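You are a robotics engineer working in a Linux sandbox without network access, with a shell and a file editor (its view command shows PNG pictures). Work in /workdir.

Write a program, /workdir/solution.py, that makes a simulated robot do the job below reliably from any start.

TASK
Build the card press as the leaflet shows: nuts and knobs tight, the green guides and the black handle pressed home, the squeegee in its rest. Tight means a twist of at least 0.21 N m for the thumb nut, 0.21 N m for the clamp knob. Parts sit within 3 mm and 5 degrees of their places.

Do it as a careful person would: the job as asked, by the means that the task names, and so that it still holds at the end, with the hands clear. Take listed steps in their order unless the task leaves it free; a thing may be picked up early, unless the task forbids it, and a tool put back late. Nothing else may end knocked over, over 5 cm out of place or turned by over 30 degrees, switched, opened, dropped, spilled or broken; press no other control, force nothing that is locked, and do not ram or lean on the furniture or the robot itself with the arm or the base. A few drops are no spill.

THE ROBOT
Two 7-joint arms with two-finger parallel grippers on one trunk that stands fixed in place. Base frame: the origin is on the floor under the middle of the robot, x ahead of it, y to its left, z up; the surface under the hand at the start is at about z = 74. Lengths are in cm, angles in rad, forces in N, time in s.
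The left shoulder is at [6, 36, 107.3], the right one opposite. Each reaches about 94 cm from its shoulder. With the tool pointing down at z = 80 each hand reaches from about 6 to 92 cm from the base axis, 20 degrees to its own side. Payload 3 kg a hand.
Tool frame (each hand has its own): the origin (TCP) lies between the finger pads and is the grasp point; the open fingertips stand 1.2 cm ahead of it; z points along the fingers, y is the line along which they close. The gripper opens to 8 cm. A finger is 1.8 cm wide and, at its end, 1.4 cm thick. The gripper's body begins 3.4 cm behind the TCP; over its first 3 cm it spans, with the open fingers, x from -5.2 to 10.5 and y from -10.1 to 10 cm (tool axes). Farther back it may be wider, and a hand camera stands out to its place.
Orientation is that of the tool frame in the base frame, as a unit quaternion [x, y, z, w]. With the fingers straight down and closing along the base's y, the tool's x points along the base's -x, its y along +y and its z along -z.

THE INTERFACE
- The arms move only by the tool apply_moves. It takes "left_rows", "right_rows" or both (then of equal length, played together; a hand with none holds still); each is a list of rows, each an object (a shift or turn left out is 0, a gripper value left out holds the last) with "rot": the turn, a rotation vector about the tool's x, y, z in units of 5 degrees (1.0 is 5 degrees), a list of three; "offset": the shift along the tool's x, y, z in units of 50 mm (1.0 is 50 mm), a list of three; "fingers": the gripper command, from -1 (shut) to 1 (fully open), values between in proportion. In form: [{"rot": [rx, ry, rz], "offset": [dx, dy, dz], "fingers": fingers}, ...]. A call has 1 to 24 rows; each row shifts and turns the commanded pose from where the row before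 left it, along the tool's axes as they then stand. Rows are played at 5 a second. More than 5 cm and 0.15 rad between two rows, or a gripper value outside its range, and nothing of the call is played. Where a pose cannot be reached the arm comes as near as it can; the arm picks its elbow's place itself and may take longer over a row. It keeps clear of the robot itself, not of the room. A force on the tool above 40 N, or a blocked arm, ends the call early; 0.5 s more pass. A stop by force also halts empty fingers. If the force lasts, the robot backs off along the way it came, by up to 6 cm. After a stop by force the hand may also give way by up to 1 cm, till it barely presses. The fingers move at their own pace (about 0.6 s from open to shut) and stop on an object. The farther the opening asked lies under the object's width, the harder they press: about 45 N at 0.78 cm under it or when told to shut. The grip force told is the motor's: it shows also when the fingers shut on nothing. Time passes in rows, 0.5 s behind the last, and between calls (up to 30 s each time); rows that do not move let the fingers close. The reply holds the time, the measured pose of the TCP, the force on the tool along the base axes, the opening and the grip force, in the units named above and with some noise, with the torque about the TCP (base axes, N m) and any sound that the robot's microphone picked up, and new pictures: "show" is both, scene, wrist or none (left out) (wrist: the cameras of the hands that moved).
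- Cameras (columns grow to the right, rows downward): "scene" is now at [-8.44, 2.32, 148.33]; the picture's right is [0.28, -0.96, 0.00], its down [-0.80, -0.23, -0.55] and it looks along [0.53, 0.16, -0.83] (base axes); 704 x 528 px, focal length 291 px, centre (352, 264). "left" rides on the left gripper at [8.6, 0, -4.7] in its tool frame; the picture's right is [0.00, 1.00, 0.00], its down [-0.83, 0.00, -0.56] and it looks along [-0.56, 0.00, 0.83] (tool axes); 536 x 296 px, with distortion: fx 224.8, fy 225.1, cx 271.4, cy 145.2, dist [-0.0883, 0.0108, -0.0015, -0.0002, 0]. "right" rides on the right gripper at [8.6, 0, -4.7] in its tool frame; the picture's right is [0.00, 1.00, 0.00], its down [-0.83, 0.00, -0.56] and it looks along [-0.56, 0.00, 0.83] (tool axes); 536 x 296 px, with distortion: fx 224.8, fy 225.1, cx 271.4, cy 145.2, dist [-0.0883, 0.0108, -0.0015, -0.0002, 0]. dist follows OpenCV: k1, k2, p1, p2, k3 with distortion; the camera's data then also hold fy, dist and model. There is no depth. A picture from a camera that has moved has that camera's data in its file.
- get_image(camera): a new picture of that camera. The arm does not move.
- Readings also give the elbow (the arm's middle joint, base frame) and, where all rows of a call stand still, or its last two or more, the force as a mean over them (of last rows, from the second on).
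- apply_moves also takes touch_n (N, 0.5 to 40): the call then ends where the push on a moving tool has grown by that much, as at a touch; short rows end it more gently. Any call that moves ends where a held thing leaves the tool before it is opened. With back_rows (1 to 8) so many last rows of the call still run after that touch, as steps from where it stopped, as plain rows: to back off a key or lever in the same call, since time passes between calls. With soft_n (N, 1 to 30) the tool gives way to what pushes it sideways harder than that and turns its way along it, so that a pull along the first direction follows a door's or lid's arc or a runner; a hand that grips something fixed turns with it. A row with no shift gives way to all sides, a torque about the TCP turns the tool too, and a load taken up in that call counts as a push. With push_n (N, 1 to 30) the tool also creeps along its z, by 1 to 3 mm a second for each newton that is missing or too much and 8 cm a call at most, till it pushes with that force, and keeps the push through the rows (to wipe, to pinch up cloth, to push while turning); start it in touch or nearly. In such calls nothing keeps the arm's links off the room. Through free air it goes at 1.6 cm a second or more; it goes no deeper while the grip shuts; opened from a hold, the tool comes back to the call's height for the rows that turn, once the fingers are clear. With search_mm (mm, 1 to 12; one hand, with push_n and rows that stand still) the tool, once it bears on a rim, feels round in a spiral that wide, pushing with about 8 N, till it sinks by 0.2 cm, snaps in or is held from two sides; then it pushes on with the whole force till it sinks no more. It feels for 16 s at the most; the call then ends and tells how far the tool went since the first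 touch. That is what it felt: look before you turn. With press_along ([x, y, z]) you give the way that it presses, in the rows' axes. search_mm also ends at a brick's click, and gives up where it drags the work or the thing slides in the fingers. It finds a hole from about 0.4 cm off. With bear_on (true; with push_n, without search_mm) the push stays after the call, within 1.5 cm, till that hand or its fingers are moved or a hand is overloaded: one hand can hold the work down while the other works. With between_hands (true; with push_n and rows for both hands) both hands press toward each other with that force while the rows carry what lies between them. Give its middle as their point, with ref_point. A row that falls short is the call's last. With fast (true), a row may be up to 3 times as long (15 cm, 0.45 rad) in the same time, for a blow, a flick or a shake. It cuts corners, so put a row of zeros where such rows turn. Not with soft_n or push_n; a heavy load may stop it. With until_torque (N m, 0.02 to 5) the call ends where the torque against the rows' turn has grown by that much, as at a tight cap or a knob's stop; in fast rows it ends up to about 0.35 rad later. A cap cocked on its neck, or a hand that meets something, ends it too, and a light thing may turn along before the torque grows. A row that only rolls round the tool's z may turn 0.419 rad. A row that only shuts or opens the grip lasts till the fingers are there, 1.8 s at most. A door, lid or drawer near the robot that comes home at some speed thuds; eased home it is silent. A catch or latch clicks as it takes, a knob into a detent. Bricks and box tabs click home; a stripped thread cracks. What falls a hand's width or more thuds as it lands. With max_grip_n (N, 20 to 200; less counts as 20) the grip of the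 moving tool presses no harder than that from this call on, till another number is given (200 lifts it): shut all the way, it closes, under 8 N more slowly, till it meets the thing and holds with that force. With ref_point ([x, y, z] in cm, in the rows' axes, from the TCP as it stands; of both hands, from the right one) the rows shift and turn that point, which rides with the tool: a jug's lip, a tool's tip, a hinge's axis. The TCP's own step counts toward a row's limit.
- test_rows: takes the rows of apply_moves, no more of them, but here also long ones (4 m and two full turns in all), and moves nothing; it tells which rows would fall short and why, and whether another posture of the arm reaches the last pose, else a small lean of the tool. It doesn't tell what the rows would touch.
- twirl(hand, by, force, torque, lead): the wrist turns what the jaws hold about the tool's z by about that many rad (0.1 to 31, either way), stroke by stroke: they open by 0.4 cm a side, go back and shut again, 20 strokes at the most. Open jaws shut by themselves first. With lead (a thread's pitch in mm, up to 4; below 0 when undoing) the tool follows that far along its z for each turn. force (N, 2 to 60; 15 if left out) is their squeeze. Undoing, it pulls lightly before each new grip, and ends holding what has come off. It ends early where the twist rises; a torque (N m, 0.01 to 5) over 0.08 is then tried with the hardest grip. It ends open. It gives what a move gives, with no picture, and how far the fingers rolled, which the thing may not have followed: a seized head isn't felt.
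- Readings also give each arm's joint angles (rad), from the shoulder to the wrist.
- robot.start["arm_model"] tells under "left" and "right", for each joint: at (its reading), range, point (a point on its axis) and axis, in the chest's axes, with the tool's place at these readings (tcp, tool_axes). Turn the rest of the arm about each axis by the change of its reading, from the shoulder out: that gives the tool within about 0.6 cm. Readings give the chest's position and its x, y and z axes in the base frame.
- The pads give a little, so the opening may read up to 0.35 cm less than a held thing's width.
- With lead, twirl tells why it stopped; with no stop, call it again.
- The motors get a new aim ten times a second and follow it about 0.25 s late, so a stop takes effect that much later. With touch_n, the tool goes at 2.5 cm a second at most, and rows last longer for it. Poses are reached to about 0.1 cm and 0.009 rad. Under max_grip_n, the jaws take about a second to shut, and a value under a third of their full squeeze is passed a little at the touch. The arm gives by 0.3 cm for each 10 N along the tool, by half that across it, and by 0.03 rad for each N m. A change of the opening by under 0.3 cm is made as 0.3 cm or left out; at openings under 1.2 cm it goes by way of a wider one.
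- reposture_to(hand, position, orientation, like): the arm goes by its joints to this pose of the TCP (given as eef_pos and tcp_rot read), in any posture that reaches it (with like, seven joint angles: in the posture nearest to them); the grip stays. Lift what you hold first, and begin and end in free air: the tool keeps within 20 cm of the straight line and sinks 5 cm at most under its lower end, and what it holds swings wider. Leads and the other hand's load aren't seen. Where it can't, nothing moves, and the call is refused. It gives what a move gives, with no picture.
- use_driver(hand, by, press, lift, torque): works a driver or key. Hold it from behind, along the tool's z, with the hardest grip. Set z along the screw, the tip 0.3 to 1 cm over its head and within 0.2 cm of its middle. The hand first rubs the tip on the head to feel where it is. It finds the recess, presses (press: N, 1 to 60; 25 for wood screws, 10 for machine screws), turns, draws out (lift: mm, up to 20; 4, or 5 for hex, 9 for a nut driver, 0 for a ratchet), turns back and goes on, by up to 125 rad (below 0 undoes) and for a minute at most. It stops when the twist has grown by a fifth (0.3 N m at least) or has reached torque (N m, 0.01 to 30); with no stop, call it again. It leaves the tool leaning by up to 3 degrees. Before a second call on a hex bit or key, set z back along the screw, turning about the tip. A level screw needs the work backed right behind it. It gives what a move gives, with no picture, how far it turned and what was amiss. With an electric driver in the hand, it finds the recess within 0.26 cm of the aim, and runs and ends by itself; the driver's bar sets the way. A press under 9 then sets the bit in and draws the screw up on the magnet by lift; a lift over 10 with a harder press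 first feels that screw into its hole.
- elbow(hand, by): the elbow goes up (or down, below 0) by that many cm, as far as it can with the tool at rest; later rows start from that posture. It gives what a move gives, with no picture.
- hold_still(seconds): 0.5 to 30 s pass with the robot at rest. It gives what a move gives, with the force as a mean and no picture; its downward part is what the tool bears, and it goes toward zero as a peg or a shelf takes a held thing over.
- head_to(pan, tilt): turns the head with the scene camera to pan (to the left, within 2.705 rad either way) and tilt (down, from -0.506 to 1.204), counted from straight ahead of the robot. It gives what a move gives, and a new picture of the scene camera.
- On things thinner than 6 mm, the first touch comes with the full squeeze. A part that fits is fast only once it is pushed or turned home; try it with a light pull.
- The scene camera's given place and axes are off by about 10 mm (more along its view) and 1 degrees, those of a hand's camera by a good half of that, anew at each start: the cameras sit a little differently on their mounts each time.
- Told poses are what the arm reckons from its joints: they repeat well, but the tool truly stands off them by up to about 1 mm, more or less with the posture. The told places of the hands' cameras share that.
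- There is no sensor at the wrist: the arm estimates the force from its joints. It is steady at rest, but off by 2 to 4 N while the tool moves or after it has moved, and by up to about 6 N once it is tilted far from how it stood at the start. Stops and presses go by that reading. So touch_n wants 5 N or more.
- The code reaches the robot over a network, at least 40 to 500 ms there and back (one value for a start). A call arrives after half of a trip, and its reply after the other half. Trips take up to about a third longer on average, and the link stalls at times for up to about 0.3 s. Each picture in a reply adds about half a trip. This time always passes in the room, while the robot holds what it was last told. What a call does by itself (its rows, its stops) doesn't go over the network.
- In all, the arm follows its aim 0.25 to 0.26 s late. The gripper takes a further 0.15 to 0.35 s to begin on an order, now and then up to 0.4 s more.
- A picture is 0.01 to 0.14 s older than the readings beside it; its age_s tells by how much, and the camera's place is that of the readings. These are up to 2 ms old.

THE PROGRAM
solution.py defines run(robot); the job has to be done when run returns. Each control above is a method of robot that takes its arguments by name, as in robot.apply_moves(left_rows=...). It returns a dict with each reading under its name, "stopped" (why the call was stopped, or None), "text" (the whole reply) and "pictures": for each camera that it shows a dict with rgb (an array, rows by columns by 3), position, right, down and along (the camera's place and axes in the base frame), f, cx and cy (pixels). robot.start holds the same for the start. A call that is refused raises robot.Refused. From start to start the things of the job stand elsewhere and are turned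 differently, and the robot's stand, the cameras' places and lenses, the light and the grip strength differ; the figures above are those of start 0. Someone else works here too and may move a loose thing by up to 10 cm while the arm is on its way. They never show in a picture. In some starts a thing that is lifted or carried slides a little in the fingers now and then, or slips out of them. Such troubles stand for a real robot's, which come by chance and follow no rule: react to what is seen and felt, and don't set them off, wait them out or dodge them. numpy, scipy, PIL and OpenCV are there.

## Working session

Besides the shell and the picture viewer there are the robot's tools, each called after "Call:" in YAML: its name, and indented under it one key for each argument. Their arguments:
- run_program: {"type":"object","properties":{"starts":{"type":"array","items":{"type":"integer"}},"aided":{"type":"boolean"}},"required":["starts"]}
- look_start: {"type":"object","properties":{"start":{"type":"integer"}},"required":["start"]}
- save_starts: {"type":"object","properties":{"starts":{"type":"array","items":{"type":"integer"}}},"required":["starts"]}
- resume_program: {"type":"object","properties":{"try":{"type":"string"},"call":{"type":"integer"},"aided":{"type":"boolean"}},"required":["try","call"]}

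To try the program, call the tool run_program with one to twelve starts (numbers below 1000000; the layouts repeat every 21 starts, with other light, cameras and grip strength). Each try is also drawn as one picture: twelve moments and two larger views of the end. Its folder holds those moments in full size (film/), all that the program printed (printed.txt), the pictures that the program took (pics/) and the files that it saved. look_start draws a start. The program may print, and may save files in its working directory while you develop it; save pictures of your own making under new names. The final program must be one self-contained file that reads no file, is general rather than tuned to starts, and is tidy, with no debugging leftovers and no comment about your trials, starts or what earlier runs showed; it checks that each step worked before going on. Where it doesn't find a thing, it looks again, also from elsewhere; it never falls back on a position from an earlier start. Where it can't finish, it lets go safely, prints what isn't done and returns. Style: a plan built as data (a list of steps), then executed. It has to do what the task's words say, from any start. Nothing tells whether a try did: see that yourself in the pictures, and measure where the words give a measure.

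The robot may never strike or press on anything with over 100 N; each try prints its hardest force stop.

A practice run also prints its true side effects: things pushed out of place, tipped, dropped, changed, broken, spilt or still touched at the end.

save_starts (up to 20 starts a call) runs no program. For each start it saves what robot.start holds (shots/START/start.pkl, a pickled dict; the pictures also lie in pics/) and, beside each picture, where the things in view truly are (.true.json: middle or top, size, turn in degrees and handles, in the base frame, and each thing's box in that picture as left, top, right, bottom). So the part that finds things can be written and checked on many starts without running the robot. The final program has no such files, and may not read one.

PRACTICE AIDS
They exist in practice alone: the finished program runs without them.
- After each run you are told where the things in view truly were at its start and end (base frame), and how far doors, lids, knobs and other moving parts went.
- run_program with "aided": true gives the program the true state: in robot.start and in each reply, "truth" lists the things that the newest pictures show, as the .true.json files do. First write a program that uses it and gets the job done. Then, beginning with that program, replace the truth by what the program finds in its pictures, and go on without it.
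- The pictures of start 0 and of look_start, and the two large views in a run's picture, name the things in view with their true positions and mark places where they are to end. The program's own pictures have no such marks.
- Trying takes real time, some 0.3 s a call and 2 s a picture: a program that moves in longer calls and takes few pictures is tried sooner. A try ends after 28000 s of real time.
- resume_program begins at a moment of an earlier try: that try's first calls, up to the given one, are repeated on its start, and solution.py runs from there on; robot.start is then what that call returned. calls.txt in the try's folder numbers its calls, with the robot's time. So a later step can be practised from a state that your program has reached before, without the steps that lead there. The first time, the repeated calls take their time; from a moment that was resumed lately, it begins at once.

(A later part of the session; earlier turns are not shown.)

```bash
cd /workdir/src && cat a_geom.py b_model.py b_model2.py
```

```text
"""Build the card press as its leaflet shows.

Lengths are in cm, angles in degrees unless said otherwise, and a pose is a 4 x 4 matrix.
Every part is a model of convex solids whose edges are fitted to the hand cameras' pictures.
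"""
import itertools
import re
from contextlib import suppress
from dataclasses import dataclass
from functools import cached_property

import cv2
import numpy as np
from scipy import ndimage
from scipy.spatial.transform import Rotation

X, Y, Z = np.eye(3)
HANDS = ("left", "right")


class Setback(Exception):
    """A step did not work this time."""


# ---------------------------------------------------------------- geometry

def unit(v):
    v = np.asarray(v, float)
    return v / (np.linalg.norm(v, axis=-1, keepdims=True) + 1e-12)


def length(v):
    return np.linalg.norm(v, axis=-1)


def turn(vector):
    """The rotation matrix of a rotation vector."""
    return Rotation.from_rotvec(vector, degrees=True).as_matrix()


def turn_vector(rot):
    return Rotation.from_matrix(rot[..., :3, :3]).as_rotvec(degrees=True)


def angle(a, b):
    return np.degrees(np.arccos(np.clip((unit(a) * unit(b)).sum(-1), -1, 1)))


def swing(a, b):
    """The least rotation that takes direction a to direction b."""
    axis = np.cross(unit(a), unit(b))
    if length(axis) < 1e-9:
        axis = np.cross(a, [0.3, 0.5, 0.8])
    return turn(unit(axis) * angle(a, b))


def heading(v):
    return np.degrees(np.arctan2(v[..., 1], v[..., 0]))


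def wrap(degrees):
    return (degrees + 180) % 360 - 180


def pose(at=(0, 0, 0), rot=np.eye(3)):
    matrix = np.eye(4)
    matrix[:3, :3], matrix[:3, 3] = rot[:3, :3], at
    return matrix


def inverse(matrix):
    return np.linalg.inv(matrix)


def carry(matrix, points):
    return np.asarray(points, float) @ matrix[:3, :3].T + matrix[:3, 3]


def shifted(poses, by):
    moved = np.array(poses)
    moved[..., :3, 3] += by
    return moved


def nudged(matrix, step):
    """The pose shifted and turned along its own axes; step holds cm, then degrees."""
    return matrix @ pose(step[:3], turn(step[3:]))


def difference(a, b):
    """The step that nudges pose a to pose b."""
    between = inverse(a) @ b
    return np.r_[between[:3, 3], turn_vector(between)]


class Solid:
    """A convex body through a stack of rings, each with the same number of corners."""

    def __init__(self, rings):
        self.rings = rings = np.array(rings, float)
        self.corners = rings.reshape(-1, 3)
        self.centre = self.corners.mean(0)
        self.radius = length(self.corners - self.centre).max()
        onward = np.roll(rings, -1, 1)
        sides = unit(np.cross(onward[1:] - rings[:-1], rings[1:] - onward[:-1]))
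        self.sides = sides * np.sign((sides * (rings[1:] - self.centre)).sum(-1))[..., None]
        ends = rings[[0, -1]]
        caps = unit(np.cross(ends[:, 1] - ends[:, 0], ends[:, 2] - ends[:, 0]))
        self.caps = caps * np.sign((caps * (ends[:, 0] - self.centre)).sum(-1))[:, None]
        self.normals = np.vstack([self.sides.reshape(-1, 3), self.caps])
        self.offsets = (self.normals * np.vstack([rings[1:].reshape(-1, 3), ends[:, 0]])).sum(1)

    def moved(self, matrix):
        return Solid(carry(matrix, self.rings))

    def gap(self, points):
        """How far the points lie outside at least; below zero inside."""
        return (points @ self.normals.T - self.offsets).max(-1)

    def hides(self, points, eye, grow=-0.02):
        """Which of the points the body hides from the eye."""
        start = points @ self.normals.T - self.offsets - grow
        rate = (eye - points) @ self.normals.T
        rate = np.where(abs(rate) < 1e-9, 1e-9, rate)
        share = -start / rate
        enter = np.where(rate < 0, share, 0).max(1, initial=0)
        leave = np.where(rate > 0, share, 1).min(1, initial=1)
        return enter < leave

    def edges(self):
        """For every edge: its two ends and the normals of its two faces."""
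        rings, count = self.rings, self.rings.shape[1]
        faces = np.concatenate([np.tile(self.caps[0], (1, count, 1)), self.sides,
                                np.tile(self.caps[1], (1, count, 1))])
        around = np.stack([rings, np.roll(rings, -1, 1), faces[:-1], faces[1:]], 2)
        along = np.stack([rings[:-1], rings[1:], self.sides, np.roll(self.sides, 1, 1)], 2)
        return np.vstack([around.reshape(-1, 4, 3), along.reshape(-1, 4, 3)])

    def skin(self, spacing):
        """Points spread over the surface."""
        def between(a, b):
            return np.linspace(a, b, 2 + int(length(a - b).max() / spacing))
        rings = np.concatenate(between(self.rings, np.roll(self.rings, -1, 1))[:-1], 1)
        stack = [rings[0] * 0 + rings[0].mean(0), *rings, rings[-1] * 0 + rings[-1].mean(0)]
        points = np.vstack([self.corners] + [between(a, b).reshape(-1, 3)
                                             for a, b in zip(stack, stack[1:])])
        return points[np.unique(np.round(points / spacing * 1.3), axis=0, return_index=True)[1]]


def oblong(xs, ys, z):
    return [[xs[0], ys[0], z], [xs[1], ys[0], z], [xs[1], ys[1], z], [xs[0], ys[1], z]]


def box(xs, ys, zs):
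    return Solid([oblong(xs, ys, z) for z in zs])


def bevelled(xs, ys, zs, bevel=0.11):
    return Solid([oblong((xs[0] + cut, xs[1] - cut), (ys[0] + cut, ys[1] - cut), z)
                  for z, cut in ((zs[0], bevel), (zs[0] + bevel, 0), (zs[1] - bevel, 0), (zs[1], bevel))])


def circle(radius, z, sides=24):
    around = np.arange(sides) * 2 * np.pi / sides
    return np.stack([radius * np.cos(around), radius * np.sin(around), np.full(sides, z)], 1)


def lathed(profile, at=(0, 0, 0), axis=Z, sides=24):
    """A round body from (height, radius) pairs."""
    return Solid(carry(pose(at, swing(Z, axis)), [circle(r, z, sides) for z, r in profile]))


def outline(points, normal=Z):
    """A closed line on a face, in the form of edges."""
    points = np.asarray(points, float)
    normals = np.tile(normal, (len(points), 1))
    return np.stack([points, np.roll(points, -1, 0), normals, normals], 1)


def rim(at, radius, normal=Z):
    return outline(circle(radius, 0, 16) + at, normal)


class Shape:
    """Solids and the lines on their faces, with points along all edges.
    stress(x, y, z) gives more weight to small details that tell which way round the shape lies."""

    def __init__(self, solids, marks=(), spacing=0.27, stress=lambda x, y, z: 0):
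        self.solids = solids
        self.corners = np.vstack([solid.corners for solid in solids])
        self.radius = length(self.corners).max()
        groups = [solid.edges() for solid in solids] + list(marks)
        edges = np.vstack(groups)
        owner = np.repeat(np.arange(len(groups)), [len(group) for group in groups])
        span = edges[:, 1] - edges[:, 0]
        counts = 1 + (length(span) / spacing).astype(int)
        index = np.repeat(np.arange(len(edges)), counts)
        share = np.concatenate([(np.arange(n) + 0.5) / n for n in counts])
        points = edges[index, 0] + span[index] * share[:, None]
        free = np.ones(len(points), bool)
        for number, solid in enumerate(solids):
            free &= (solid.gap(points) > 0.01) | (owner[index] == number)
        free |= owner[index] >= len(solids)
        index = index[free]
        self.points, self.tangents = points[free], unit(span[index])
        self.faces = edges[index, 2:]
        self.weights = length(span[index]) / counts[index] / spacing * (1 + stress(*self.points.T))
        self.marked = owner[index] >= len(solids)
        self.crosswise = abs(self.tangents[:, np.ptp(self.corners, axis=0).argmax()]) < 0.9
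        self.sharp = self.marked | (angle(self.faces[:, 0], self.faces[:, 1]) > 60)

    def seen_from(self, eye):
        """The edge points that show from the eye, and which of them lie on a contour."""
        facing = (self.faces * unit(eye - self.points)[:, None]).sum(-1)
        contour = (facing[:, 0] > 0) != (facing[:, 1] > 0)
        index = np.flatnonzero(contour | self.sharp & (facing.min(1) > 0.12))
        for solid in self.solids:
            index = index[~solid.hides(self.points[index], eye)]
        return index, contour[index]


# ---------------------------------------------------------------- the kit
# The base's frame lies in the middle of its top, with x toward the hinge.

TABLE_HEIGHT = 74.0
MAT_TOP, TABLE_TOP = -2.02, -2.9
SIDES = (-1, 1)
GUIDE_HOLES = np.array([[-5.5, 9.8, 0], [-9.7, 5.5, 0], [-9.7, -5.5, 0], [-5.5, -9.8, 0]])


def pin(at, radius, top):
    return lathed([(0, radius), (top - at[2] - 0.14, radius), (top - at[2], radius - 0.1)], at)


def slot(at):
    """The four walls of a stand for the squeegee."""
    walls = [box((0.41 * side, 0.88 * side), (-5.58, 5.58), (0, 1.28)) for side in SIDES]
    walls += [box((-0.41, 0.41), (5.12 * side, 5.58 * side), (0, 1.28)) for side in SIDES]
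    return [wall.moved(pose(at)) for wall in walls]


BASE = Shape([box((-14.5, 14.5), (-13.5, 13.5), (-1.8, 0)), *slot([-13, 0, 0]),
              *(pin([x, 10.5 * side, 0], 0.39, top) for x, top in ((8.4, 3.15), (12.6, 4.4)) for side in SIDES)],
             [rim(hole, 0.44) for hole in GUIDE_HOLES], spacing=0.6)
TABLE = box((-19.5, 70), (-85, 85), (TABLE_TOP - 3, TABLE_TOP))
MAT = box((-16.5, 16.5), (-43, 43), (TABLE_TOP, MAT_TOP))
RACK = box((-13.9, -11.1), (-39.3, -18.7), (MAT_TOP, MAT_TOP + 1.45))
HOLDER = slot([-13.5, 29, MAT_TOP])
LEAFLET = Solid([[[0, y, 0], [15.2, y, 26.2], [15.2, y, 0]] for y in (-21.2, 21.2)])

BLOCK = Shape([box((-3.18, 3.18), (-1.18, 1.18), (-0.97, -0.1)),
               box((-3.18, -0.56), (-1.18, 1.18), (-0.1, 0.97)),
               box((0.56, 3.18), (-1.18, 1.18), (-0.1, 0.97))],
              [rim([2.1 * end, 0, 0.97 * face], 0.46, Z * face) for end in SIDES for face in SIDES],
              stress=lambda x, y, z: 2 * (abs(x) < 0.6))
COVER = Shape([box((-3.19, 3.19), (-1.2, 1.2), (-0.41, 0.41))],
              [rim([2.1 * end, 0, 0.41 * face], 0.46, Z * face) for end in SIDES for face in SIDES])
BAR = Shape([box((-8, 8), (-2, 2), (-0.4, 0.4))],
            [rim([5.5 * end, 0, 0.4 * face], 0.38, Z * face) for end in SIDES for face in SIDES])
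NUT = Shape([lathed([(-0.5, 1.38), (0.5, 1.38)]), lathed([(-1, 0.82), (-0.5, 0.82)])],
            [rim(0.5 * Z, 0.44), rim(-Z, 0.44, -Z)])
KNOB = Shape([lathed([(-0.6, 1.4), (0.6, 1.4)], sides=7), lathed([(-1.2, 0.75), (-0.6, 0.75)])],
             [rim(0.6 * Z, 0.32), rim(-1.2 * Z, 0.32, -Z)])
GUIDE = Shape([lathed([(-0.2, 1.29), (0.2, 1.29)]), lathed([(0.2, 0.7), (1.4, 0.7), (2, 0.5)]),
               lathed([(-1.3, 0.29), (-1.15, 0.38), (-0.2, 0.38)])], spacing=0.2)
HANDLE = Shape([lathed([(-0.6, 1.08), (-0.45, 1.2), (0.45, 1.2), (0.6, 1.08)]),
                lathed([(-2, 0.86), (-0.6, 0.86)])], spacing=0.2)
BEAM = Shape([box((-2, 2), (-9.1, 9.1), (-0.8, 1)), box((-4.2, -2), (-9.1, 9.1), (-1, -0.6))]
             + [lathed([(0, 0.45), (2.55, 0.45)], [1.3, 9.1 * side, 0.5], Y * side) for side in SIDES]
             + [pin([-1.3, 5.5 * side, 1], 0.3, 3.4) for side in SIDES], spacing=0.4)
SCREEN = Shape([*(bevelled((-6.2, 6.2), ys, (-0.8, 0.8)) for ys in ((7, 9), (-9, -7))),
                *(bevelled(xs, (-9, 9), (-0.8, 0.8)) for xs in ((6, 8), (-8, -6))),
                box((-6.1, 6.1), (-7.1, 7.1), (-0.8, -0.75)), pin([-7, 0, 0.8], 0.39, 1.95)],
               spacing=0.45, stress=lambda x, y, z: 12 * (z > 0.85))
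SQUEEGEE = Shape([Solid([oblong((-w, w), (-4.95, 4.95), z) for z, w in ((-2, 0.76), (1.95, 0.76))]),
                  box((-0.3, 0.3), (-4.95, 4.95), (-3.5, -2))], spacing=0.35)


# ---------------------------------------------------------------- the hand, in the tool's frame

PAD = 0.3 * Z
DOWN = np.diag([-1.0, 1.0, -1.0])
PALM = [Solid([oblong((-2, 2), (-10.2, 10.2), -3.4), oblong((-3.1, 3.1), (-10.4, 10.4), -11)]),
        box((-5.3, -2), (-2.1, 2.1), (-8.2, -4.2)),
        Solid([[[7.2, y, -5.9], [9.1, y, -4.5], [11.3, y, -7], [9.5, y, -8.4]] for y in (-1.7, 1.7)]),
        Solid([[[2, y, -8.5], [8, y, -6.5], [8, y, -8], [2, y, -10.2]] for y in (-0.6, 0.6)]),
        box((-3.8, 3.8), (-10, 10), (-15.5, -11)),
        lathed([(-30, 4.7), (-11, 4.7)], sides=12)]


def finger_solids(width, grow=0.0):
    solids = []
    for side in SIDES:
        def ring(x, inner, outer, z):
            ys = (side * (width / 2 + inner - grow), side * (width / 2 + outer + grow))
            return oblong((-x - grow, x + grow), ys, z)
        solids += [Solid([ring(0.9, 0, 1.4, 1.2 + grow), ring(0.9, 0, 1.5, -0.6 - grow)]),
                   Solid([ring(0.9, 0.9, 1.5, -0.6), ring(1, 1.5, 2.6, -2.3)]),
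                   Solid([ring(1.05, 0.8, 2.6, -2.2 + grow), ring(1.05, 0.8, 2.7, -3.4)])]
    return solids


PALM_POINTS = np.vstack([solid.skin(spacing) for solid, spacing in zip(PALM, (1.5, 1, 1, 2, 3, 3))])
FINGER_POINTS = np.vstack([solid.skin(0.55) for solid in finger_solids(0.002)])


def finger_points(width):
    """Points on both fingers, for one opening or for an array of them."""
    return FINGER_POINTS + np.multiply.outer(np.asarray(width) / 2, np.sign(FINGER_POINTS) * Y)


def tool_turn(yaw, pitch=0.0):
    """The tool pointing down, leaned about its closing line and then turned about the vertical."""
    return turn(Z * yaw) @ turn(Y * pitch) @ DOWN


# ---------------------------------------------------------------- the parts

ANY_PITCH, SOME_PITCH = range(-180, 180, 10), range(-50, 51, 10)


@dataclass
class Hold:
    """A family of grasps: at these points of a part, closing along these lines, with the point so far
    ahead of the TCP, and with the tool pitched about the closing line."""
    points: list
    lines: list
    width: float
    depths: tuple
    pitches: range
    cost: float = 0


@dataclass(eq=False)
class Kind:
    """A sort of part. painted: the solids that have its colour; fold: how many turns about z look alike;
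    lies: its directions that may point up when it lies loose; twins: turns after which it looks nearly
    the same; axial: it is put in with the first of its holds, along its axis; slack: how far off its
    lie it may be let go."""
    name: str
    shape: Shape
    colour: str
    painted: list
    fold: int
    lies: list
    holds: list
    twins: list = ()
    two_sided: bool = False
    axial: bool = False
    slack: float = 0

    def __post_init__(self):
        shape = self.shape
        self.vivid = self.colour in ("blue", "red", "yellow", "green")
        self.painted = [shape.solids[k] for k in self.painted]
        self.paint = np.vstack([0.2 * solid.centre + 0.8 * solid.skin(shape.radius / 6) for solid in self.painted])
        self.skin = np.vstack([solid.skin(max(0.4, shape.radius / 12)) for solid in shape.solids])
        self.middle = (shape.corners.min(0) + shape.corners.max(0)) / 2
        self.symmetries = np.array([pose(rot=turn(Z * spin * 360 / self.fold) @ turn(X * 180 * flip))
                                    for spin in range(self.fold) for flip in range(1 + self.two_sided)])
        self.rests = [self.grounded(pose(rot=swing(up, Z))) for up in self.lies]
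        self.ups = np.vstack([self.symmetries[:, :3, :3] @ up for up in self.lies])
        spiral = np.arange(300) + 0.5
        leans = turn(np.outer(137.5 * spiral, Z)) @ turn(np.outer(np.degrees(np.arccos(1 - spiral / 150)), Y))
        self.turns = (leans[:, None] @ turn(np.outer(np.arange(0, 360 / self.fold - 7, 15), Z))).reshape(-1, 3, 3)
        self.grasps, self.widths, self.costs, self.fitting = map(np.array, zip(*self.list_grasps()))

    def lookalikes(self, at):
        """Poses that are easily taken for this one."""
        turns = [turn(twin) for twin in self.twins] + [turn(180 * at[2, :3])] * (self.fold != 2)
        return [at @ pose(self.middle, rot) @ pose(-self.middle) for rot in turns]

    def tipped(self, at):
        """This pose tipped about the part's length and across it, as if it leaned on something."""
        along = at[:3, np.ptp(self.shape.corners, axis=0).argmax()]
        tips = [along * by for by in (-60, -30, 30, 60)] + [np.cross(along, Z) * by for by in (-15, 15)]
        return [pose(at[:3, 3], turn(tip) @ at[:3, :3]) for tip in tips if not self.vivid or self.fold == 1]

    def levelled(self, at):
        """The part tipped from this pose into the nearest way in which it can lie."""
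        ups = self.ups @ at[:3, :3].T
        return pose(at[:3, 3], swing(ups[ups[:, 2].argmax()], Z) @ at[:3, :3])

    def grounded(self, at):
        """The part lowered from this pose to a floor at height zero."""
        return shifted(at, -Z * carry(at, self.shape.corners)[:, 2].min())

    def list_grasps(self):
        """For each grasp: the tool in the part's frame, its width and cost, and if it can put the part in."""
        for hold in self.holds:
            fingers = finger_points(hold.width + 0.1)
            for point, line, depth, pitch in itertools.product(hold.points, hold.lines, hold.depths, hold.pitches):
                rot = (swing(Y, line) if line[2] else turn(Z * (heading(line) - 90))) @ tool_turn(0, pitch)
                tool = pose(point - depth * rot[:, 2], rot)
                skin, tips = carry(inverse(tool), self.skin), carry(tool, fingers)
                if (self.shape.radius < 3 or all(solid.gap(skin).min() > 0.3 for solid in PALM[:3])) \
                        and all(solid.gap(tips).min() > 0.02 for solid in self.shape.solids):
                    yield (tool, hold.width, hold.cost + 3 * abs(depth - hold.depths[0]),
                           not self.axial or hold is self.holds[0])

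    def tools(self, at):
        """The tool poses of all grasps of the part at this pose, by grasp and by symmetry."""
        if self.fold > 12 and abs(at[2, 2]) < 0.999:
            at = at @ pose(rot=turn(Z * heading(at[2, :3])))
        return at @ self.symmetries @ self.grasps[:, None]


def leaning(degrees):
    return turn(Y * degrees) @ Z


MIDDLE = [(0, 0, 0)]
KINDS = {kind.name: kind for kind in (
    Kind("screen", SCREEN, "teal", [4], 1, [Z],
         [Hold([(x, y, 0) for x in (-1, 1) for y in (-8, 8)], [Y, -Y], 2, (0.65, 0.95), SOME_PITCH),
          Hold([(7, 0, 0), (-7, -2.5, 0), (-7, 2.5, 0)], [X, -X], 2, (0.65, 0.95), SOME_PITCH, 1)]),
    Kind("beam", BEAM, "black", [0, 1], 1, [Z],
         [Hold([(0, 0, 0.3)], [X, -X], 4, (0.55, 0.9, 1.25, 1.4), SOME_PITCH),
          Hold([(0, -3, 0.3), (0, 3, 0.3)], [X, -X], 4, (0.55, 0.9), SOME_PITCH, 5)]),
    Kind("bar", BAR, "pale", [0], 2, [Z],
         [Hold(MIDDLE, [Y], 4, (0.9, 1.1), SOME_PITCH),
          Hold([(-3, 0, 0), (3, 0, 0)], [Y], 4, (0.9, 1.1), SOME_PITCH, 4)], two_sided=True),
    Kind("squeegee", SQUEEGEE, "wood", [0], 2, [Z, X, Y],
         [Hold([(0, 0, 1)], [X], 1.6, (0.3,), SOME_PITCH),
          Hold([(0, -3, 0.6), (0, 3, 0.6)], [X], 1.6, (0.6,), SOME_PITCH, 2),
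          Hold([(0, -3.3, -0.78), (0, 3.3, -0.78)], [Z, -Z], 5.45, (0.7, 1.2), range(-180, 180, 15), 2)], slack=3),
    Kind("block", BLOCK, "blue", [0, 1, 2], 2, [Z, Y, -Z],
         [Hold(MIDDLE, [Y], 2.4, (0.5, 0.85), ANY_PITCH), Hold(MIDDLE, [X], 6.4, (0.5, 0.85), ANY_PITCH, 1),
          Hold([(-1.9, 0, 0), (1.9, 0, 0)], [Y, Z, -Z], 2.4, (0.85,), range(-180, 180, 15), 3)],
         twins=[180 * X, 90 * X, -90 * X], slack=14),
    Kind("nut", NUT, "yellow", [0, 1], 24, [Z, X, -Z],
         [Hold(MIDDLE, [Y], 2.76, (0.55, 0.8), [0]),
          Hold([(0, 0, 0), (0, 0, -0.45)], [Y], 2.76, (0.5, 0.85), ANY_PITCH, 1)],
         twins=[180 * X], axial=True, slack=14),
    Kind("knob", KNOB, "red", [0, 1], 7, [Z, X, -Z],
         [Hold([(0.07, 0, 0)], [X, -X], 2.66, (0.45, 0.8), [0]),
          Hold([(0.07, 0, 0), (0.07, 0, -0.4)], [X, -X], 2.66, (0.5, 0.85), ANY_PITCH, 1),
          Hold([(-0.2, 0, 0), (-0.2, 0, -0.4)], [Y, -Y], 2.73, (0.5, 0.85), ANY_PITCH, 1.5)],
         twins=[180 * X], axial=True, slack=14),
    Kind("guide", GUIDE, "green", [0, 1, 2], 24, [leaning(48), leaning(114)],
         [Hold([(0, 0, 1.2)], [Y], 1.38, (0.35,), [0]), Hold(MIDDLE, [Y], 2.58, (0.5, 0.75, 0.92), ANY_PITCH, 1),
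          Hold([(0, 0, -1.25)], [Y], 0.76, (0.6,), range(-120, 121, 10), 5)],
         axial=True, slack=8),
    Kind("cover", COVER, "pale", [0], 2, [Z, Y],
         [Hold(MIDDLE, [Y], 2.4, (0.9, 1.1), SOME_PITCH), Hold(MIDDLE, [X], 6.4, (0.9, 1.1, 1.4), ANY_PITCH, 1),
          Hold([(-2, 0, 0), (2, 0, 0)], [Y], 2.4, (0.9, 1.1), SOME_PITCH, 3)], two_sided=True, slack=40),
    Kind("handle", HANDLE, "black", [0, 1], 24, [Z, leaning(78), -Z],
         [Hold(MIDDLE, [Y], 2.4, (0.3,), [0]), Hold(MIDDLE, [Y], 2.4, (0.4, 0.8), ANY_PITCH, 1)],
         twins=[180 * X], axial=True, slack=10))}
```

```bash
cd /workdir/src && cat c_view.py d_find.py
```

```text
# ---------------------------------------------------------------- pictures

def camera_pose(picture):
    axes = np.stack([picture[name] for name in ("right", "down", "along")], 1)
    return pose(picture["position"], Rotation.from_matrix(axes).as_matrix())


class View:
    """A picture with the pose of its camera, and the solids of the hand that took it."""

    def __init__(self, picture, correction=np.eye(4), hand_solids=(), white=None):
        self.told = camera_pose(picture)
        self.pose = self.told @ correction
        self.hand_solids = list(hand_solids)
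        self.focal = np.array([picture["f"], picture.get("fy", picture["f"])])
        self.middle = np.array([picture["cx"], picture["cy"]])
        self.dist = np.array(picture.get("dist", np.zeros(5)), float)
        self.rgb = cv2.GaussianBlur(np.asarray(picture["rgb"], np.float32), (0, 0), 0.6)
        self.size = np.array(self.rgb.shape[1::-1])
        self.white = white
        self.labels = {}

    @property
    def eye(self):
        return self.pose[:3, 3]

    def project(self, points):
        local = (points - self.eye) @ self.pose[:3, :3]
        flat = np.clip(local[..., :2] / np.maximum(local[..., 2:], 0.05), -3, 3)
        x, y = flat[..., 0], flat[..., 1]
        k1, k2, p1, p2 = self.dist[:4]
        square = x * x + y * y
        gain = 1 + k1 * square + k2 * square ** 2
        bent = np.stack([x * gain + 2 * p1 * x * y + p2 * (square + 2 * x * x),
                         y * gain + 2 * p2 * x * y + p1 * (square + 2 * y * y)], -1)
        return bent * self.focal + self.middle

    def rays(self, pixels):
        flat = (np.reshape(pixels, (-1, 1, 2)) - self.middle) / self.focal
        flat = cv2.undistortPoints(flat, np.eye(3), self.dist)[:, 0]
        return unit(np.c_[flat, np.ones(len(flat))] @ self.pose[:3, :3].T)

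    def at_height(self, pixels, z):
        rays = self.rays(pixels)
        return self.eye + rays * (z - self.eye[2]) / np.minimum(rays[:, 2:], -0.01)

    def shows(self, points, others=()):
        """Which points are in the picture and hidden neither by the hand nor by other solids."""
        pixels = self.project(points)
        shown = ((pixels > 2) & (pixels < self.size - 3)).all(1)
        if shown.any():
            middle = points[shown].mean(0)
            spread, sight = length(points[shown] - middle).max(), self.eye - middle
            for solid in [*self.hand_solids, *others]:
                along = np.clip((solid.centre - middle) @ sight / (sight @ sight), 0, 1)
                if length(middle + along * sight - solid.centre) < solid.radius + spread:
                    shown[shown] = ~solid.hides(points[shown], self.eye)
        return shown

    def sample(self, pixels, image=None, method=cv2.INTER_CUBIC):
        return cv2.remap(self.rgb if image is None else image, np.asarray(pixels, np.float32), None,
                         method, borderMode=cv2.BORDER_REPLICATE)

    def patches(self, colour):
        """The numbered patches of a colour."""
        if colour not in self.labels:
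            mask = (colour_map(colour, self.rgb / self.white) > 0.5).astype(np.uint8)
            self.labels[colour] = cv2.connectedComponents(cv2.medianBlur(mask, 3))[1]
        return self.labels[colour]

    @cached_property
    def feathered(self):
        """The picture times a weight that fades at its rim and at the fingers, and that weight."""
        free = np.pad(np.ones(self.size[::-1] - 2, np.uint8), 1)
        for solid in self.hand_solids:
            cv2.fillConvexPoly(free, cv2.convexHull(self.project(solid.corners).astype(np.int32)), 0)
        weight = np.clip((cv2.distanceTransform(free, cv2.DIST_L2, 3) - 3) / 25, 0, 1)[..., None] ** 2
        return np.dstack([self.rgb / self.white * weight, weight]).astype(np.float32)


class Trace:
    """The edge points of a shape in one view, each matched to the nearest clear edge there."""

    def __init__(self, view, shape, at, reach, others=()):
        self.view = view
        index, contour = shape.seen_from(carry(inverse(at), view.eye))
        shown = view.shows(carry(at, shape.points[index]), others)
        self.share = shape.weights[index[shown]].sum() / (shape.weights[index].sum() + 1e-9)
        self.index, self.contour = index[shown], contour[shown]
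        self.points = shape.points[self.index]
        pixels = view.project(carry(at, self.points))
        run = view.project(carry(at, self.points + 0.01 * shape.tangents[self.index])) - pixels
        self.normals = unit(run)[:, ::-1] * [1, -1]
        self.extent = shape.weights[self.index] * np.minimum(length(run) / 0.12, 1)
        self.targets, self.weights, self.support = pixels, self.extent, self.extent
        if len(pixels):
            self.match(pixels, unit(run), reach)

    def match(self, pixels, tangents, reach):
        steps = np.arange(-reach - 1, reach + 1.01, 0.5)
        line = pixels[:, None] + steps[:, None] * self.normals[:, None]
        before, after = (self.view.sample(line + side * tangents[:, None]) for side in (-0.6, 0.6))
        colours = (before + after) / 2
        across = length(colours[:, 2:] - colours[:, :-2])
        along = length(after - before)[:, 1:-1] / 1.2
        steps = steps[1:-1]
        contrast = across / (3 + 0.05 * colours[:, 1:-1].mean(-1))
        clear = contrast ** 2 / (1 + contrast ** 2) * (across / (np.hypot(across, along) + 1e-6)) ** 6
        peaks = np.zeros(across.shape, bool)
        peaks[:, 1:-1] = (across[:, 1:-1] >= across[:, :-2]) & (across[:, 1:-1] > across[:, 2:])
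        merit = peaks * clear * contrast ** 0.3 * np.exp(-(steps / reach) ** 2)
        rows, best = np.arange(len(pixels)), np.clip(merit.argmax(1), 1, len(steps) - 2)
        low, top, high = (across[rows, best + k] for k in (-1, 0, 1))
        found = steps[best] + np.clip(0.25 * (high - low) / (2 * top - low - high + 1e-6), -0.3, 0.3)
        self.targets = pixels + found[:, None] * self.normals
        self.weights = self.extent * (peaks * clear)[rows, best]
        self.support = self.weights * np.exp(-(found / 1.1) ** 2)

    def misses(self, at):
        """How many pixels each point lies off its edge, with the shape at this pose."""
        return ((self.view.project(carry(at, self.points)) - self.targets) * self.normals).sum(1)


def robust_step(misses, weights, scale, pull, spread):
    """The step that best cancels misses(step); a prior of that spread draws it toward pull."""
    count = len(pull)
    now = misses(np.zeros(count))
    slope = np.stack([(misses(0.01 * axis) - now) / 0.01 for axis in np.eye(count)], 1)
    prior, step = 1 / np.square(spread), np.zeros(count)
    for width in (2 * scale, scale, scale):
        weighted = slope.T * weights / (1 + ((now + slope @ step) / width) ** 2) ** 2
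        step = np.linalg.solve(weighted @ slope + np.diag(prior), prior * pull - weighted @ now)
    return step


def fit(shape, start, views, reaches=(5, 4, 3, 2, 1.5), spread=(2, 20), others=(), within=np.eye(4)):
    """The pose near the start at which the shape's edges meet those in the views. With a pose of the
    shape within a frame, the start and the spread are those of that frame."""
    at, spread = start, np.repeat(spread, 6 // len(spread))
    for reach in reaches if views else ():
        traces = [Trace(view, shape, at @ within, reach, others) for view in views]

        def misses(step):
            moved = nudged(at, step) @ within
            return np.concatenate([trace.misses(moved) for trace in traces])
        weights = np.concatenate([trace.weights for trace in traces])
        at = nudged(at, robust_step(misses, weights, 0.6 * reach, difference(at, start), spread))
    return at @ within


def edge_score(shape, at, views, others=()):
    """The share of the shape's visible edges that the views bear out; long edges alone count little."""
    traces = [Trace(view, shape, at, 1.5, others) for view in views]
    if max((trace.share for trace in traces), default=0) < 0.1:
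        return 0.0
    support, extent, crosswise = np.hstack([[t.support, t.extent, shape.crosswise[t.index]] for t in traces])
    return min(support.sum() / (extent.sum() + 1), 1.5 * (support @ crosswise + 2) / (extent @ crosswise + 3))


# ---------------------------------------------------------------- finding things in pictures

def ramp(value, zero, one):
    return np.clip((value - zero) / (one - zero), 0, 1)


def colour_map(name, rgb):
    """How well each pixel fits the named colour, from 0 to 1; rgb is in shares of the base's white."""
    logs = np.log(np.maximum(rgb, 0) + 0.02)
    red, blue, light = logs[..., 0] - logs[..., 1], logs[..., 2] - logs[..., 1], rgb[..., 1]
    grey = [(red + blue, -0.08, 0), (blue, -0.08, -0.02), (blue, 0.3, 0.2), (red, 0.15, 0.08)]
    rules = {"blue": [(blue, 0.2, 0.5)],
             "red": [(red + 0.6 * blue, 0.25, 0.55)],
             "yellow": [(blue, -0.4, -0.7), (red, -0.15, 0), (red + 0.25 * blue, 0.25, 0.15)],
             "green": [(red, -0.2, -0.45), (blue, -0.18, -0.32)],
             "teal": [(red, -0.2, -0.3), (blue, -0.25, -0.15), (blue, 0.15, 0.05)],
             "wood": [(red + 0.45 * blue, 0.02, 0.05), (blue, -0.03, -0.1)],
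             "pale": grey + [(light, 0.3, 0.45)],
             "black": grey + [(light, 0.7, 0.5)]}[name]
    return np.maximum(np.min([ramp(*rule) for rule in rules], 0), ramp(light, 0.22, 0.16) * (name == "black"))


def level_points(xs, ys, z):
    return np.stack([*np.meshgrid(xs, ys, indexing="ij"), np.full((len(xs), len(ys)), z)], -1)


def peaks(image, count, apart):
    """The rows and columns of the highest local peaks."""
    spots = np.argwhere((image >= cv2.dilate(image, np.ones((apart, apart), np.uint8))) & (image > 0))
    return spots[np.argsort(-image[tuple(spots.T)])[:count]]


def best_match(image, xs, ys, z, half, pattern, yaws):
    """How well and where on a level picture a pattern fits best; pattern(x, y) is its brightness."""
    cell = xs[1] - xs[0]
    rows, columns = (round(side / cell) for side in half)
    grid = level_points(np.arange(-rows, rows + 1), np.arange(-columns, columns + 1), 0) * cell
    best = -1, None
    for yaw in yaws:
        template = pattern(*np.moveaxis(grid @ turn(Z * yaw), -1, 0)[:2]).astype(np.float32)
        _, match, _, (column, row) = cv2.minMaxLoc(cv2.matchTemplate(image, template, cv2.TM_CCOEFF_NORMED))
        if match > best[0]:
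            best = match, pose([xs[row + rows], ys[column + columns], z], turn(Z * yaw))
    return best


class Overview:
    """Views of the table, blended into pictures from straight above for any height. Earlier views
    from the same places tell what is new."""

    CELL = 0.2

    def __init__(self, views, middle, earlier=()):
        self.views, self.levels = views, {}
        self.xs, self.ys = middle[0] + np.arange(-26, 40, self.CELL), middle[1] + np.arange(-62, 62, self.CELL)
        self.earlier = Overview(earlier, middle) if earlier else None

    def level(self, z):
        z = round(z * 2) / 2
        if z not in self.levels:
            size = len(self.ys), len(self.xs)
            points = cv2.resize(level_points(self.xs, self.ys, z), (size[0] // 3, size[1] // 3))
            total = np.zeros((*size[::-1], 4), np.float32)
            for view in self.views:
                near = (1 + (length(points[..., :2] - view.eye[:2]) / 12) ** 2) ** -5
                pixels = cv2.resize(view.project(points).astype(np.float32), size)
                total += view.sample(pixels, view.feathered, cv2.INTER_LINEAR) \
                    * cv2.resize(near.astype(np.float32), size)[..., None]
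            self.levels[z] = total[..., :3] / (total[..., 3:] + 1e-12)
        return self.levels[z]

    def news(self, z):
        """A weight that is low where nothing has changed."""
        if not self.earlier:
            return np.ones((len(self.xs), len(self.ys)), np.float32)
        change = length(np.log(self.level(z) + 0.08) - np.log(self.earlier.level(z) + 0.08))
        change = cv2.dilate(cv2.erode(change, np.ones((3, 3))), np.ones((9, 9)))
        return 0.3 + 0.7 * ramp(change, 0.12, 0.25)

    def nearest(self, spot):
        views = [view for view in self.views if view.shows(spot[None])[0]]
        return sorted(views, key=lambda view: length(view.eye - spot))[:5]

    def spot(self, row, column, z):
        return np.array([self.xs[row], self.ys[column], z])

    def colour_spots(self, kind, z, free, count):
        """The middles of the largest patches of a part's colour."""
        shade = colour_map(kind.colour, self.level(z)) * self.news(z) * free(level_points(self.xs, self.ys, z))
        shade = cv2.morphologyEx(shade.astype(np.float32), cv2.MORPH_OPEN, np.ones((3, 3)))
        shade = cv2.GaussianBlur(shade, (0, 0), 0.55 * kind.shape.radius / self.CELL)
        return [self.spot(*peak, z) for peak in peaks(shade - 0.04, count, 11)]

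    def outline_guesses(self, kind, floor, free, count):
        """Poses on a floor of this height at which the part's outline and colour fit best."""
        guesses = []
        for rest in kind.rests:
            top = floor + np.median(carry(rest, kind.shape.points[kind.shape.seen_from(500 * rest[2, :3])[0]])[:, 2])
            picture = self.level(top)
            slopes = [cv2.Sobel(picture, cv2.CV_32F, 1 - k, k) / (0.15 + 0.25 * picture) for k in (1, 0)]
            field = np.dstack([(slopes[0] ** 2 - slopes[1] ** 2).sum(2), 2 * (slopes[0] * slopes[1]).sum(2)])
            field = cv2.GaussianBlur(field / (1 + length(field)[..., None]), (0, 0), 0.6)
            field = np.dstack([field, colour_map(kind.colour, picture)]) * self.news(top)[..., None]
            step = min(12, 40 / kind.shape.radius)
            yaws = np.arange(0, 360 / (kind.fold if abs(rest[2, 2]) > 0.99 else 1), step)
            poses = [pose(rot=turn(Z * yaw)) @ rest for yaw in yaws]
            margin = int(kind.shape.radius / self.CELL) + 6
            field = np.pad(field, ((margin, margin), (margin, margin), (0, 0)))
            matches = np.array([cv2.matchTemplate(field, self.stencil(kind, at, margin), cv2.TM_CCORR) for at in poses])
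            best = matches.max(0) * free(level_points(self.xs, self.ys, top))
            guesses += [(best[row, column], shifted(poses[matches[:, row, column].argmax()], self.spot(row, column, floor)))
                        for row, column in peaks(best, count, 11)]
        guesses.sort(key=lambda guess: -guess[0])
        return [at for _, at in guesses[:count + 2]]

    def stencil(self, kind, at, margin):
        """What the part looks like from above: the directions of its edges, and where its colour is."""
        shape, stencil = kind.shape, np.zeros((2 * margin + 1, 2 * margin + 1, 3), np.float32)

        def cells(points):
            return np.rint(carry(at, points)[:, :2] / self.CELL + margin).astype(np.int32)
        index, _ = shape.seen_from(carry(inverse(at), 500 * Z))
        tangents = shape.tangents[index] @ at[:2, :3].T
        weights = shape.weights[index] * length(tangents) * (1 + shape.crosswise[index])
        double = 2 * np.radians(heading(tangents) + 90)
        np.add.at(stencil, tuple(cells(shape.points[index]).T),
                  np.c_[np.cos(double), np.sin(double), 0 * double] * (weights / weights.sum())[:, None])
        inside = np.zeros(stencil.shape[:2], np.uint8)
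        for solid in kind.painted:
            cv2.fillConvexPoly(inside, cv2.convexHull(cells(solid.corners)[:, ::-1].copy()), 1)
        around = cv2.dilate(inside, np.ones((9, 9), np.uint8)) - cv2.dilate(inside, np.ones((3, 3), np.uint8))
        stencil[..., 2] = inside / inside.sum() - 0.7 * around / around.sum()
        return stencil


def tangent_planes(kind, spot, view, others):
    """Planes through the eye that touch the patch of a part's colour at the spot: normals and offsets."""
    middle = view.project(spot)
    reach = 1.35 * kind.shape.radius * view.focal[0] / abs((spot - view.eye) @ view.pose[:3, 2])
    labels = view.patches(kind.colour)
    pixels = np.argwhere(labels)[:, ::-1]
    pixels = pixels[length(pixels - middle) < reach]
    owners = labels[pixels[:, 1], pixels[:, 0]]
    central = owners[length(pixels - middle) < 0.6 * reach]
    if len(central) < 15:
        return []
    pixels = pixels[owners == np.bincount(central).argmax()]
    ways = circle(1, 0, 20)[:, :2]
    touch = pixels[(pixels @ ways.T).argmax(0)] + 0.3 * ways
    normals = unit(np.cross(view.rays(touch), view.rays(touch + ways[:, ::-1] * [1, -1])))
    beyond = view.eye + view.rays(touch + 2 * ways) * (length(spot - view.eye) - 1)
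    return np.c_[normals, normals @ view.eye][view.shows(beyond, others)]


def hull_guesses(kind, spot, views, others):
    """Poses at which the part's hull touches the rim of its patch of colour in every view."""
    planes = np.array([plane for view in views for plane in tangent_planes(kind, spot, view, others)])
    if len(planes) < 12:
        return []
    normals = planes[:, :3]
    gaps = planes[:, 3] - normals @ spot - ((normals @ kind.turns) @ kind.shape.corners.T).max(-1)
    weights = np.ones(gaps.shape)
    for _ in range(4):
        weighted = normals.T * weights[:, None]
        shifts = np.linalg.solve(weighted @ normals + 0.02 * np.eye(3), weighted @ gaps[..., None])[..., 0]
        weights = 1 / (1 + ((gaps - shifts @ normals.T) / 0.12) ** 2)
    resting, guesses = (kind.turns[:, 2] @ kind.ups.T).max(1) > 0.98, []
    for allowed, count in ((resting, 4), (~resting, 2)):
        cost = np.where(allowed, -np.log(weights).mean(1), np.inf)
        for _ in range(count):
            best = cost.argmin()
            guesses.append(pose(spot + shifts[best], kind.turns[best]))
            cost[angle(kind.turns[:, :, 2], kind.turns[best, :, 2]) < 50] = np.inf
    return guesses


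def colour_score(kind, at, views, others=()):
    """The share of the part's visible painted surface that has its colour."""
    points = carry(at, kind.paint)
    shades = [colour_map(kind.colour, view.sample(view.project(points)[None])[0] / view.white)[view.shows(points, others)]
              for view in views]
    return sum(map(np.sum, shades)) / (sum(map(len, shades)) + 1)


def rating(kind, at, views, others=()):
    """How well the views bear out a part at this pose, from 0 to 1."""
    return edge_score(kind.shape, at, views, others) * ramp(colour_score(kind, at, views, others), 0, 0.65)


@dataclass(eq=False)
class Part:
    """One part of the kit. seated: the step that has put it in its place."""
    kind: Kind
    pose: np.ndarray = None
    last_seen: np.ndarray = None
    seated: object = None

    def forget(self):
        self.pose, self.last_seen = None, self.pose

    def solids(self):
        return [solid.moved(self.pose) for solid in self.kind.shape.solids]


class Scene:
    """Where the fixtures and the parts are. A part that is held, or not found yet, has no pose."""

    def __init__(self):
        self.parts = []

    def set_fixtures(self, mat, leaflet):
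        """The mat has the frame in which the base first stands."""
        self.mat, self.leaflet = mat, leaflet
        self.table = mat[2, 3] + TABLE_TOP
        self.floors = [TABLE.moved(mat), MAT.moved(mat)]
        self.set_base(mat)

    def set_base(self, base):
        """Move the base with all that is seated on it."""
        for part in self.parts:
            if part.seated:
                part.pose = base @ inverse(self.base) @ part.pose
        self.base = base
        self.fixtures = ([solid.moved(self.mat) for solid in (RACK, *HOLDER)]
                         + [solid.moved(base) for solid in BASE.solids] + [LEAFLET.moved(self.leaflet)])
        self.ground = HeightMap(self.floors + self.fixtures)
        self.mapped = [], self.ground

    def part_solids(self, without=None):
        return [solid for part in self.parts if part is not without and part.pose is not None
                for solid in part.solids()]

    def solids(self, without=None):
        return self.fixtures + self.part_solids(without)

    def heights(self, without=None):
        state = [part.pose.tobytes() for part in self.parts if part is not without and part.pose is not None]
        if state != self.mapped[0]:
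            self.mapped = state, HeightMap(self.part_solids(without), self.ground)
        return self.mapped[1]

    def over_base(self, points, margin):
        return BASE.solids[0].gap(carry(inverse(self.base), points) * [1, 1, 0]) < margin

    def free_spots(self, radius, off_base):
        """Some level spots with room around them, spread over the mat and the base."""
        heights = self.heights()
        grid = carry(self.mat, level_points(np.arange(-10, 13, 2), np.arange(-40, 41, 2), 0).reshape(-1, 3))
        disc = np.vstack([circle(r, 0, 36) for r in np.linspace(0, radius + 2, 20)])
        tops = heights.height(grid[:, None] + disc, 0.45)
        grid[:, 2] = tops.max(1)
        holes = length(grid[:, None] - carry(self.base, GUIDE_HOLES)).min(1)
        grid = grid[(np.ptp(tops, axis=1) < 0.1) & (grid[:, 2] < self.ground.height(grid) + 0.1)
                    & (holes > 3.5) & ~(off_base & self.over_base(grid, 1))]
        crowding = np.maximum(0, heights.height(grid[:, None] + 2.2 * disc) - grid[:, 2:]).mean(1)
        spots = []
        for spot in grid[np.argsort(crowding + abs(grid[:, 1]) / 200)]:
            if all(length(spot - other) > 7 for other in spots):
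                spots.append(spot)
        return spots[:16]

    def find_leaflet(self, overview):
        """The leaflet stands behind the base; its white lower edge shows on the wood."""
        pale = colour_map("pale", overview.level(self.table))
        pale[overview.xs < self.base[0, 3] + 15.5] = 0
        match, rough = best_match(pale, overview.xs, overview.ys, self.table, (5, 25),
                                  lambda x, y: (abs(y) < 21.2) * (x > 0) * np.where(x < 1.5, 1, 0.6), range(-20, 21))
        dbg('leaflet', match, P(inverse(self.base) @ rough))
        if match > 0.4:
            self.set_fixtures(self.base, fit(Shape([LEAFLET], spacing=1), rough, overview.views, (6, 4, 3, 2),
                                             (1, 1, 1e-3, 1e-3, 1e-3, 3), self.fixtures[:-1]))

    def plausibility(self, kind, at, others):
        """1 for a pose at which the part rests on something; less where it floats or sinks in."""
        skin = carry(at, kind.skin)
        near = [solid for solid in others if length(solid.centre - at[:3, 3]) < solid.radius + kind.shape.radius]
        gaps = [solid.gap(skin).min() for solid in self.floors + near]
        sunk = min(gaps[:2] if kind.vivid else gaps)
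        return 0.5 + 0.5 * ramp(max(min(gaps), -sunk), 0.55, 0.2)

    def settled(self, kind, at):
        """The nearest pose in which the part would rest on level ground."""
        at = kind.levelled(at)
        gap = self.ground.headroom(at[None], kind.skin, 0)[0]
        return shifted(at, -Z * gap * (abs(gap) < 0.8))

    def best_fit(self, kind, guesses, views, others):
        """The rating and the pose that fit best, from the guesses and what looks like the best of them."""
        fits = []

        def attempt(guess, reaches=(4, 3, 2, 1.5), level=False):
            spot, lean = pose(guess[:3, 3]), 0.01 if level else 20
            at = fit(kind.shape, spot, views, reaches, (2, 2, 2, lean, lean, 20), others, inverse(spot) @ guess)
            usual = kind.vivid or at[2, 2] > 0.7 or kind.two_sided and at[2, 2] < -0.7
            score = rating(kind, at, views, others) * self.plausibility(kind, at, others)
            fits.append((score * (1 if usual else 0.8) * (1.07 if level else 1), at))
            dbg_alt(*fits[-1])
            fits.sort(key=lambda entry: -entry[0])
        for guess in guesses:
            attempt(guess)
        if not fits or fits[0][0] < 0.08:
            return 0, None
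        attempt(self.settled(kind, fits[0][1]), (10, 7, 5, 3, 2, 1.5), level=True)
        if fits[0][0] < 0.5:
            for guess in [nudged(fits[0][1], np.r_[by, 0, 0, 0]) for by in circle(kind.shape.radius / 7, 0, 4)]:
                attempt(guess, (6, 4, 3, 2, 1.5))
            for guess in kind.tipped(fits[0][1]):
                attempt(guess, (6, 4, 4, 3, 2, 1.5))
        for _ in range(3):
            attempt(fits[0][1])
        for twin in kind.lookalikes(fits[0][1]):
            attempt(twin)
        for guess in (fits[0][1], guesses[0]):
            attempt(self.settled(kind, guess), level=True)
        return fits[0]

    def search(self, kind, overview, floors, missing):
        """Ratings and poses of the likeliest new parts of a kind that lie on floors of these heights."""
        heights, others, count = self.heights(), self.solids(), len(missing)
        guesses = [[part.last_seen] for part in missing if part.last_seen is not None]

        def off_leaflet(spots):
            return self.fixtures[-1].gap(spots) > 0.5

        def uncovered(tops):
            return heights.height(tops) < tops[..., 2] + 0.5
        for floor in floors:
            if kind.vivid:
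                guesses += [hull_guesses(kind, spot, overview.nearest(spot), others)
                            for spot in overview.colour_spots(kind, floor + 1, off_leaflet, count + 5)]
            else:
                guesses += [[guess] for guess in overview.outline_guesses(kind, floor, uncovered, count + 2)]
        found = [self.best_fit(kind, poses, overview.nearest(poses[0][:3, 3]), others) for poses in guesses if poses]
        kept = [(None, part.pose) for part in self.parts if part.kind is kind and part.pose is not None]
        known = len(kept)
        for score, at in sorted(found, key=lambda entry: -entry[0]):
            if score > 0 and off_leaflet(at[:3, 3]) \
                    and all(length((at - other)[:3, 3]) > max(1.8, kind.shape.radius / 2) for _, other in kept):
                kept.append((score, at))
        return kept[known:]
```

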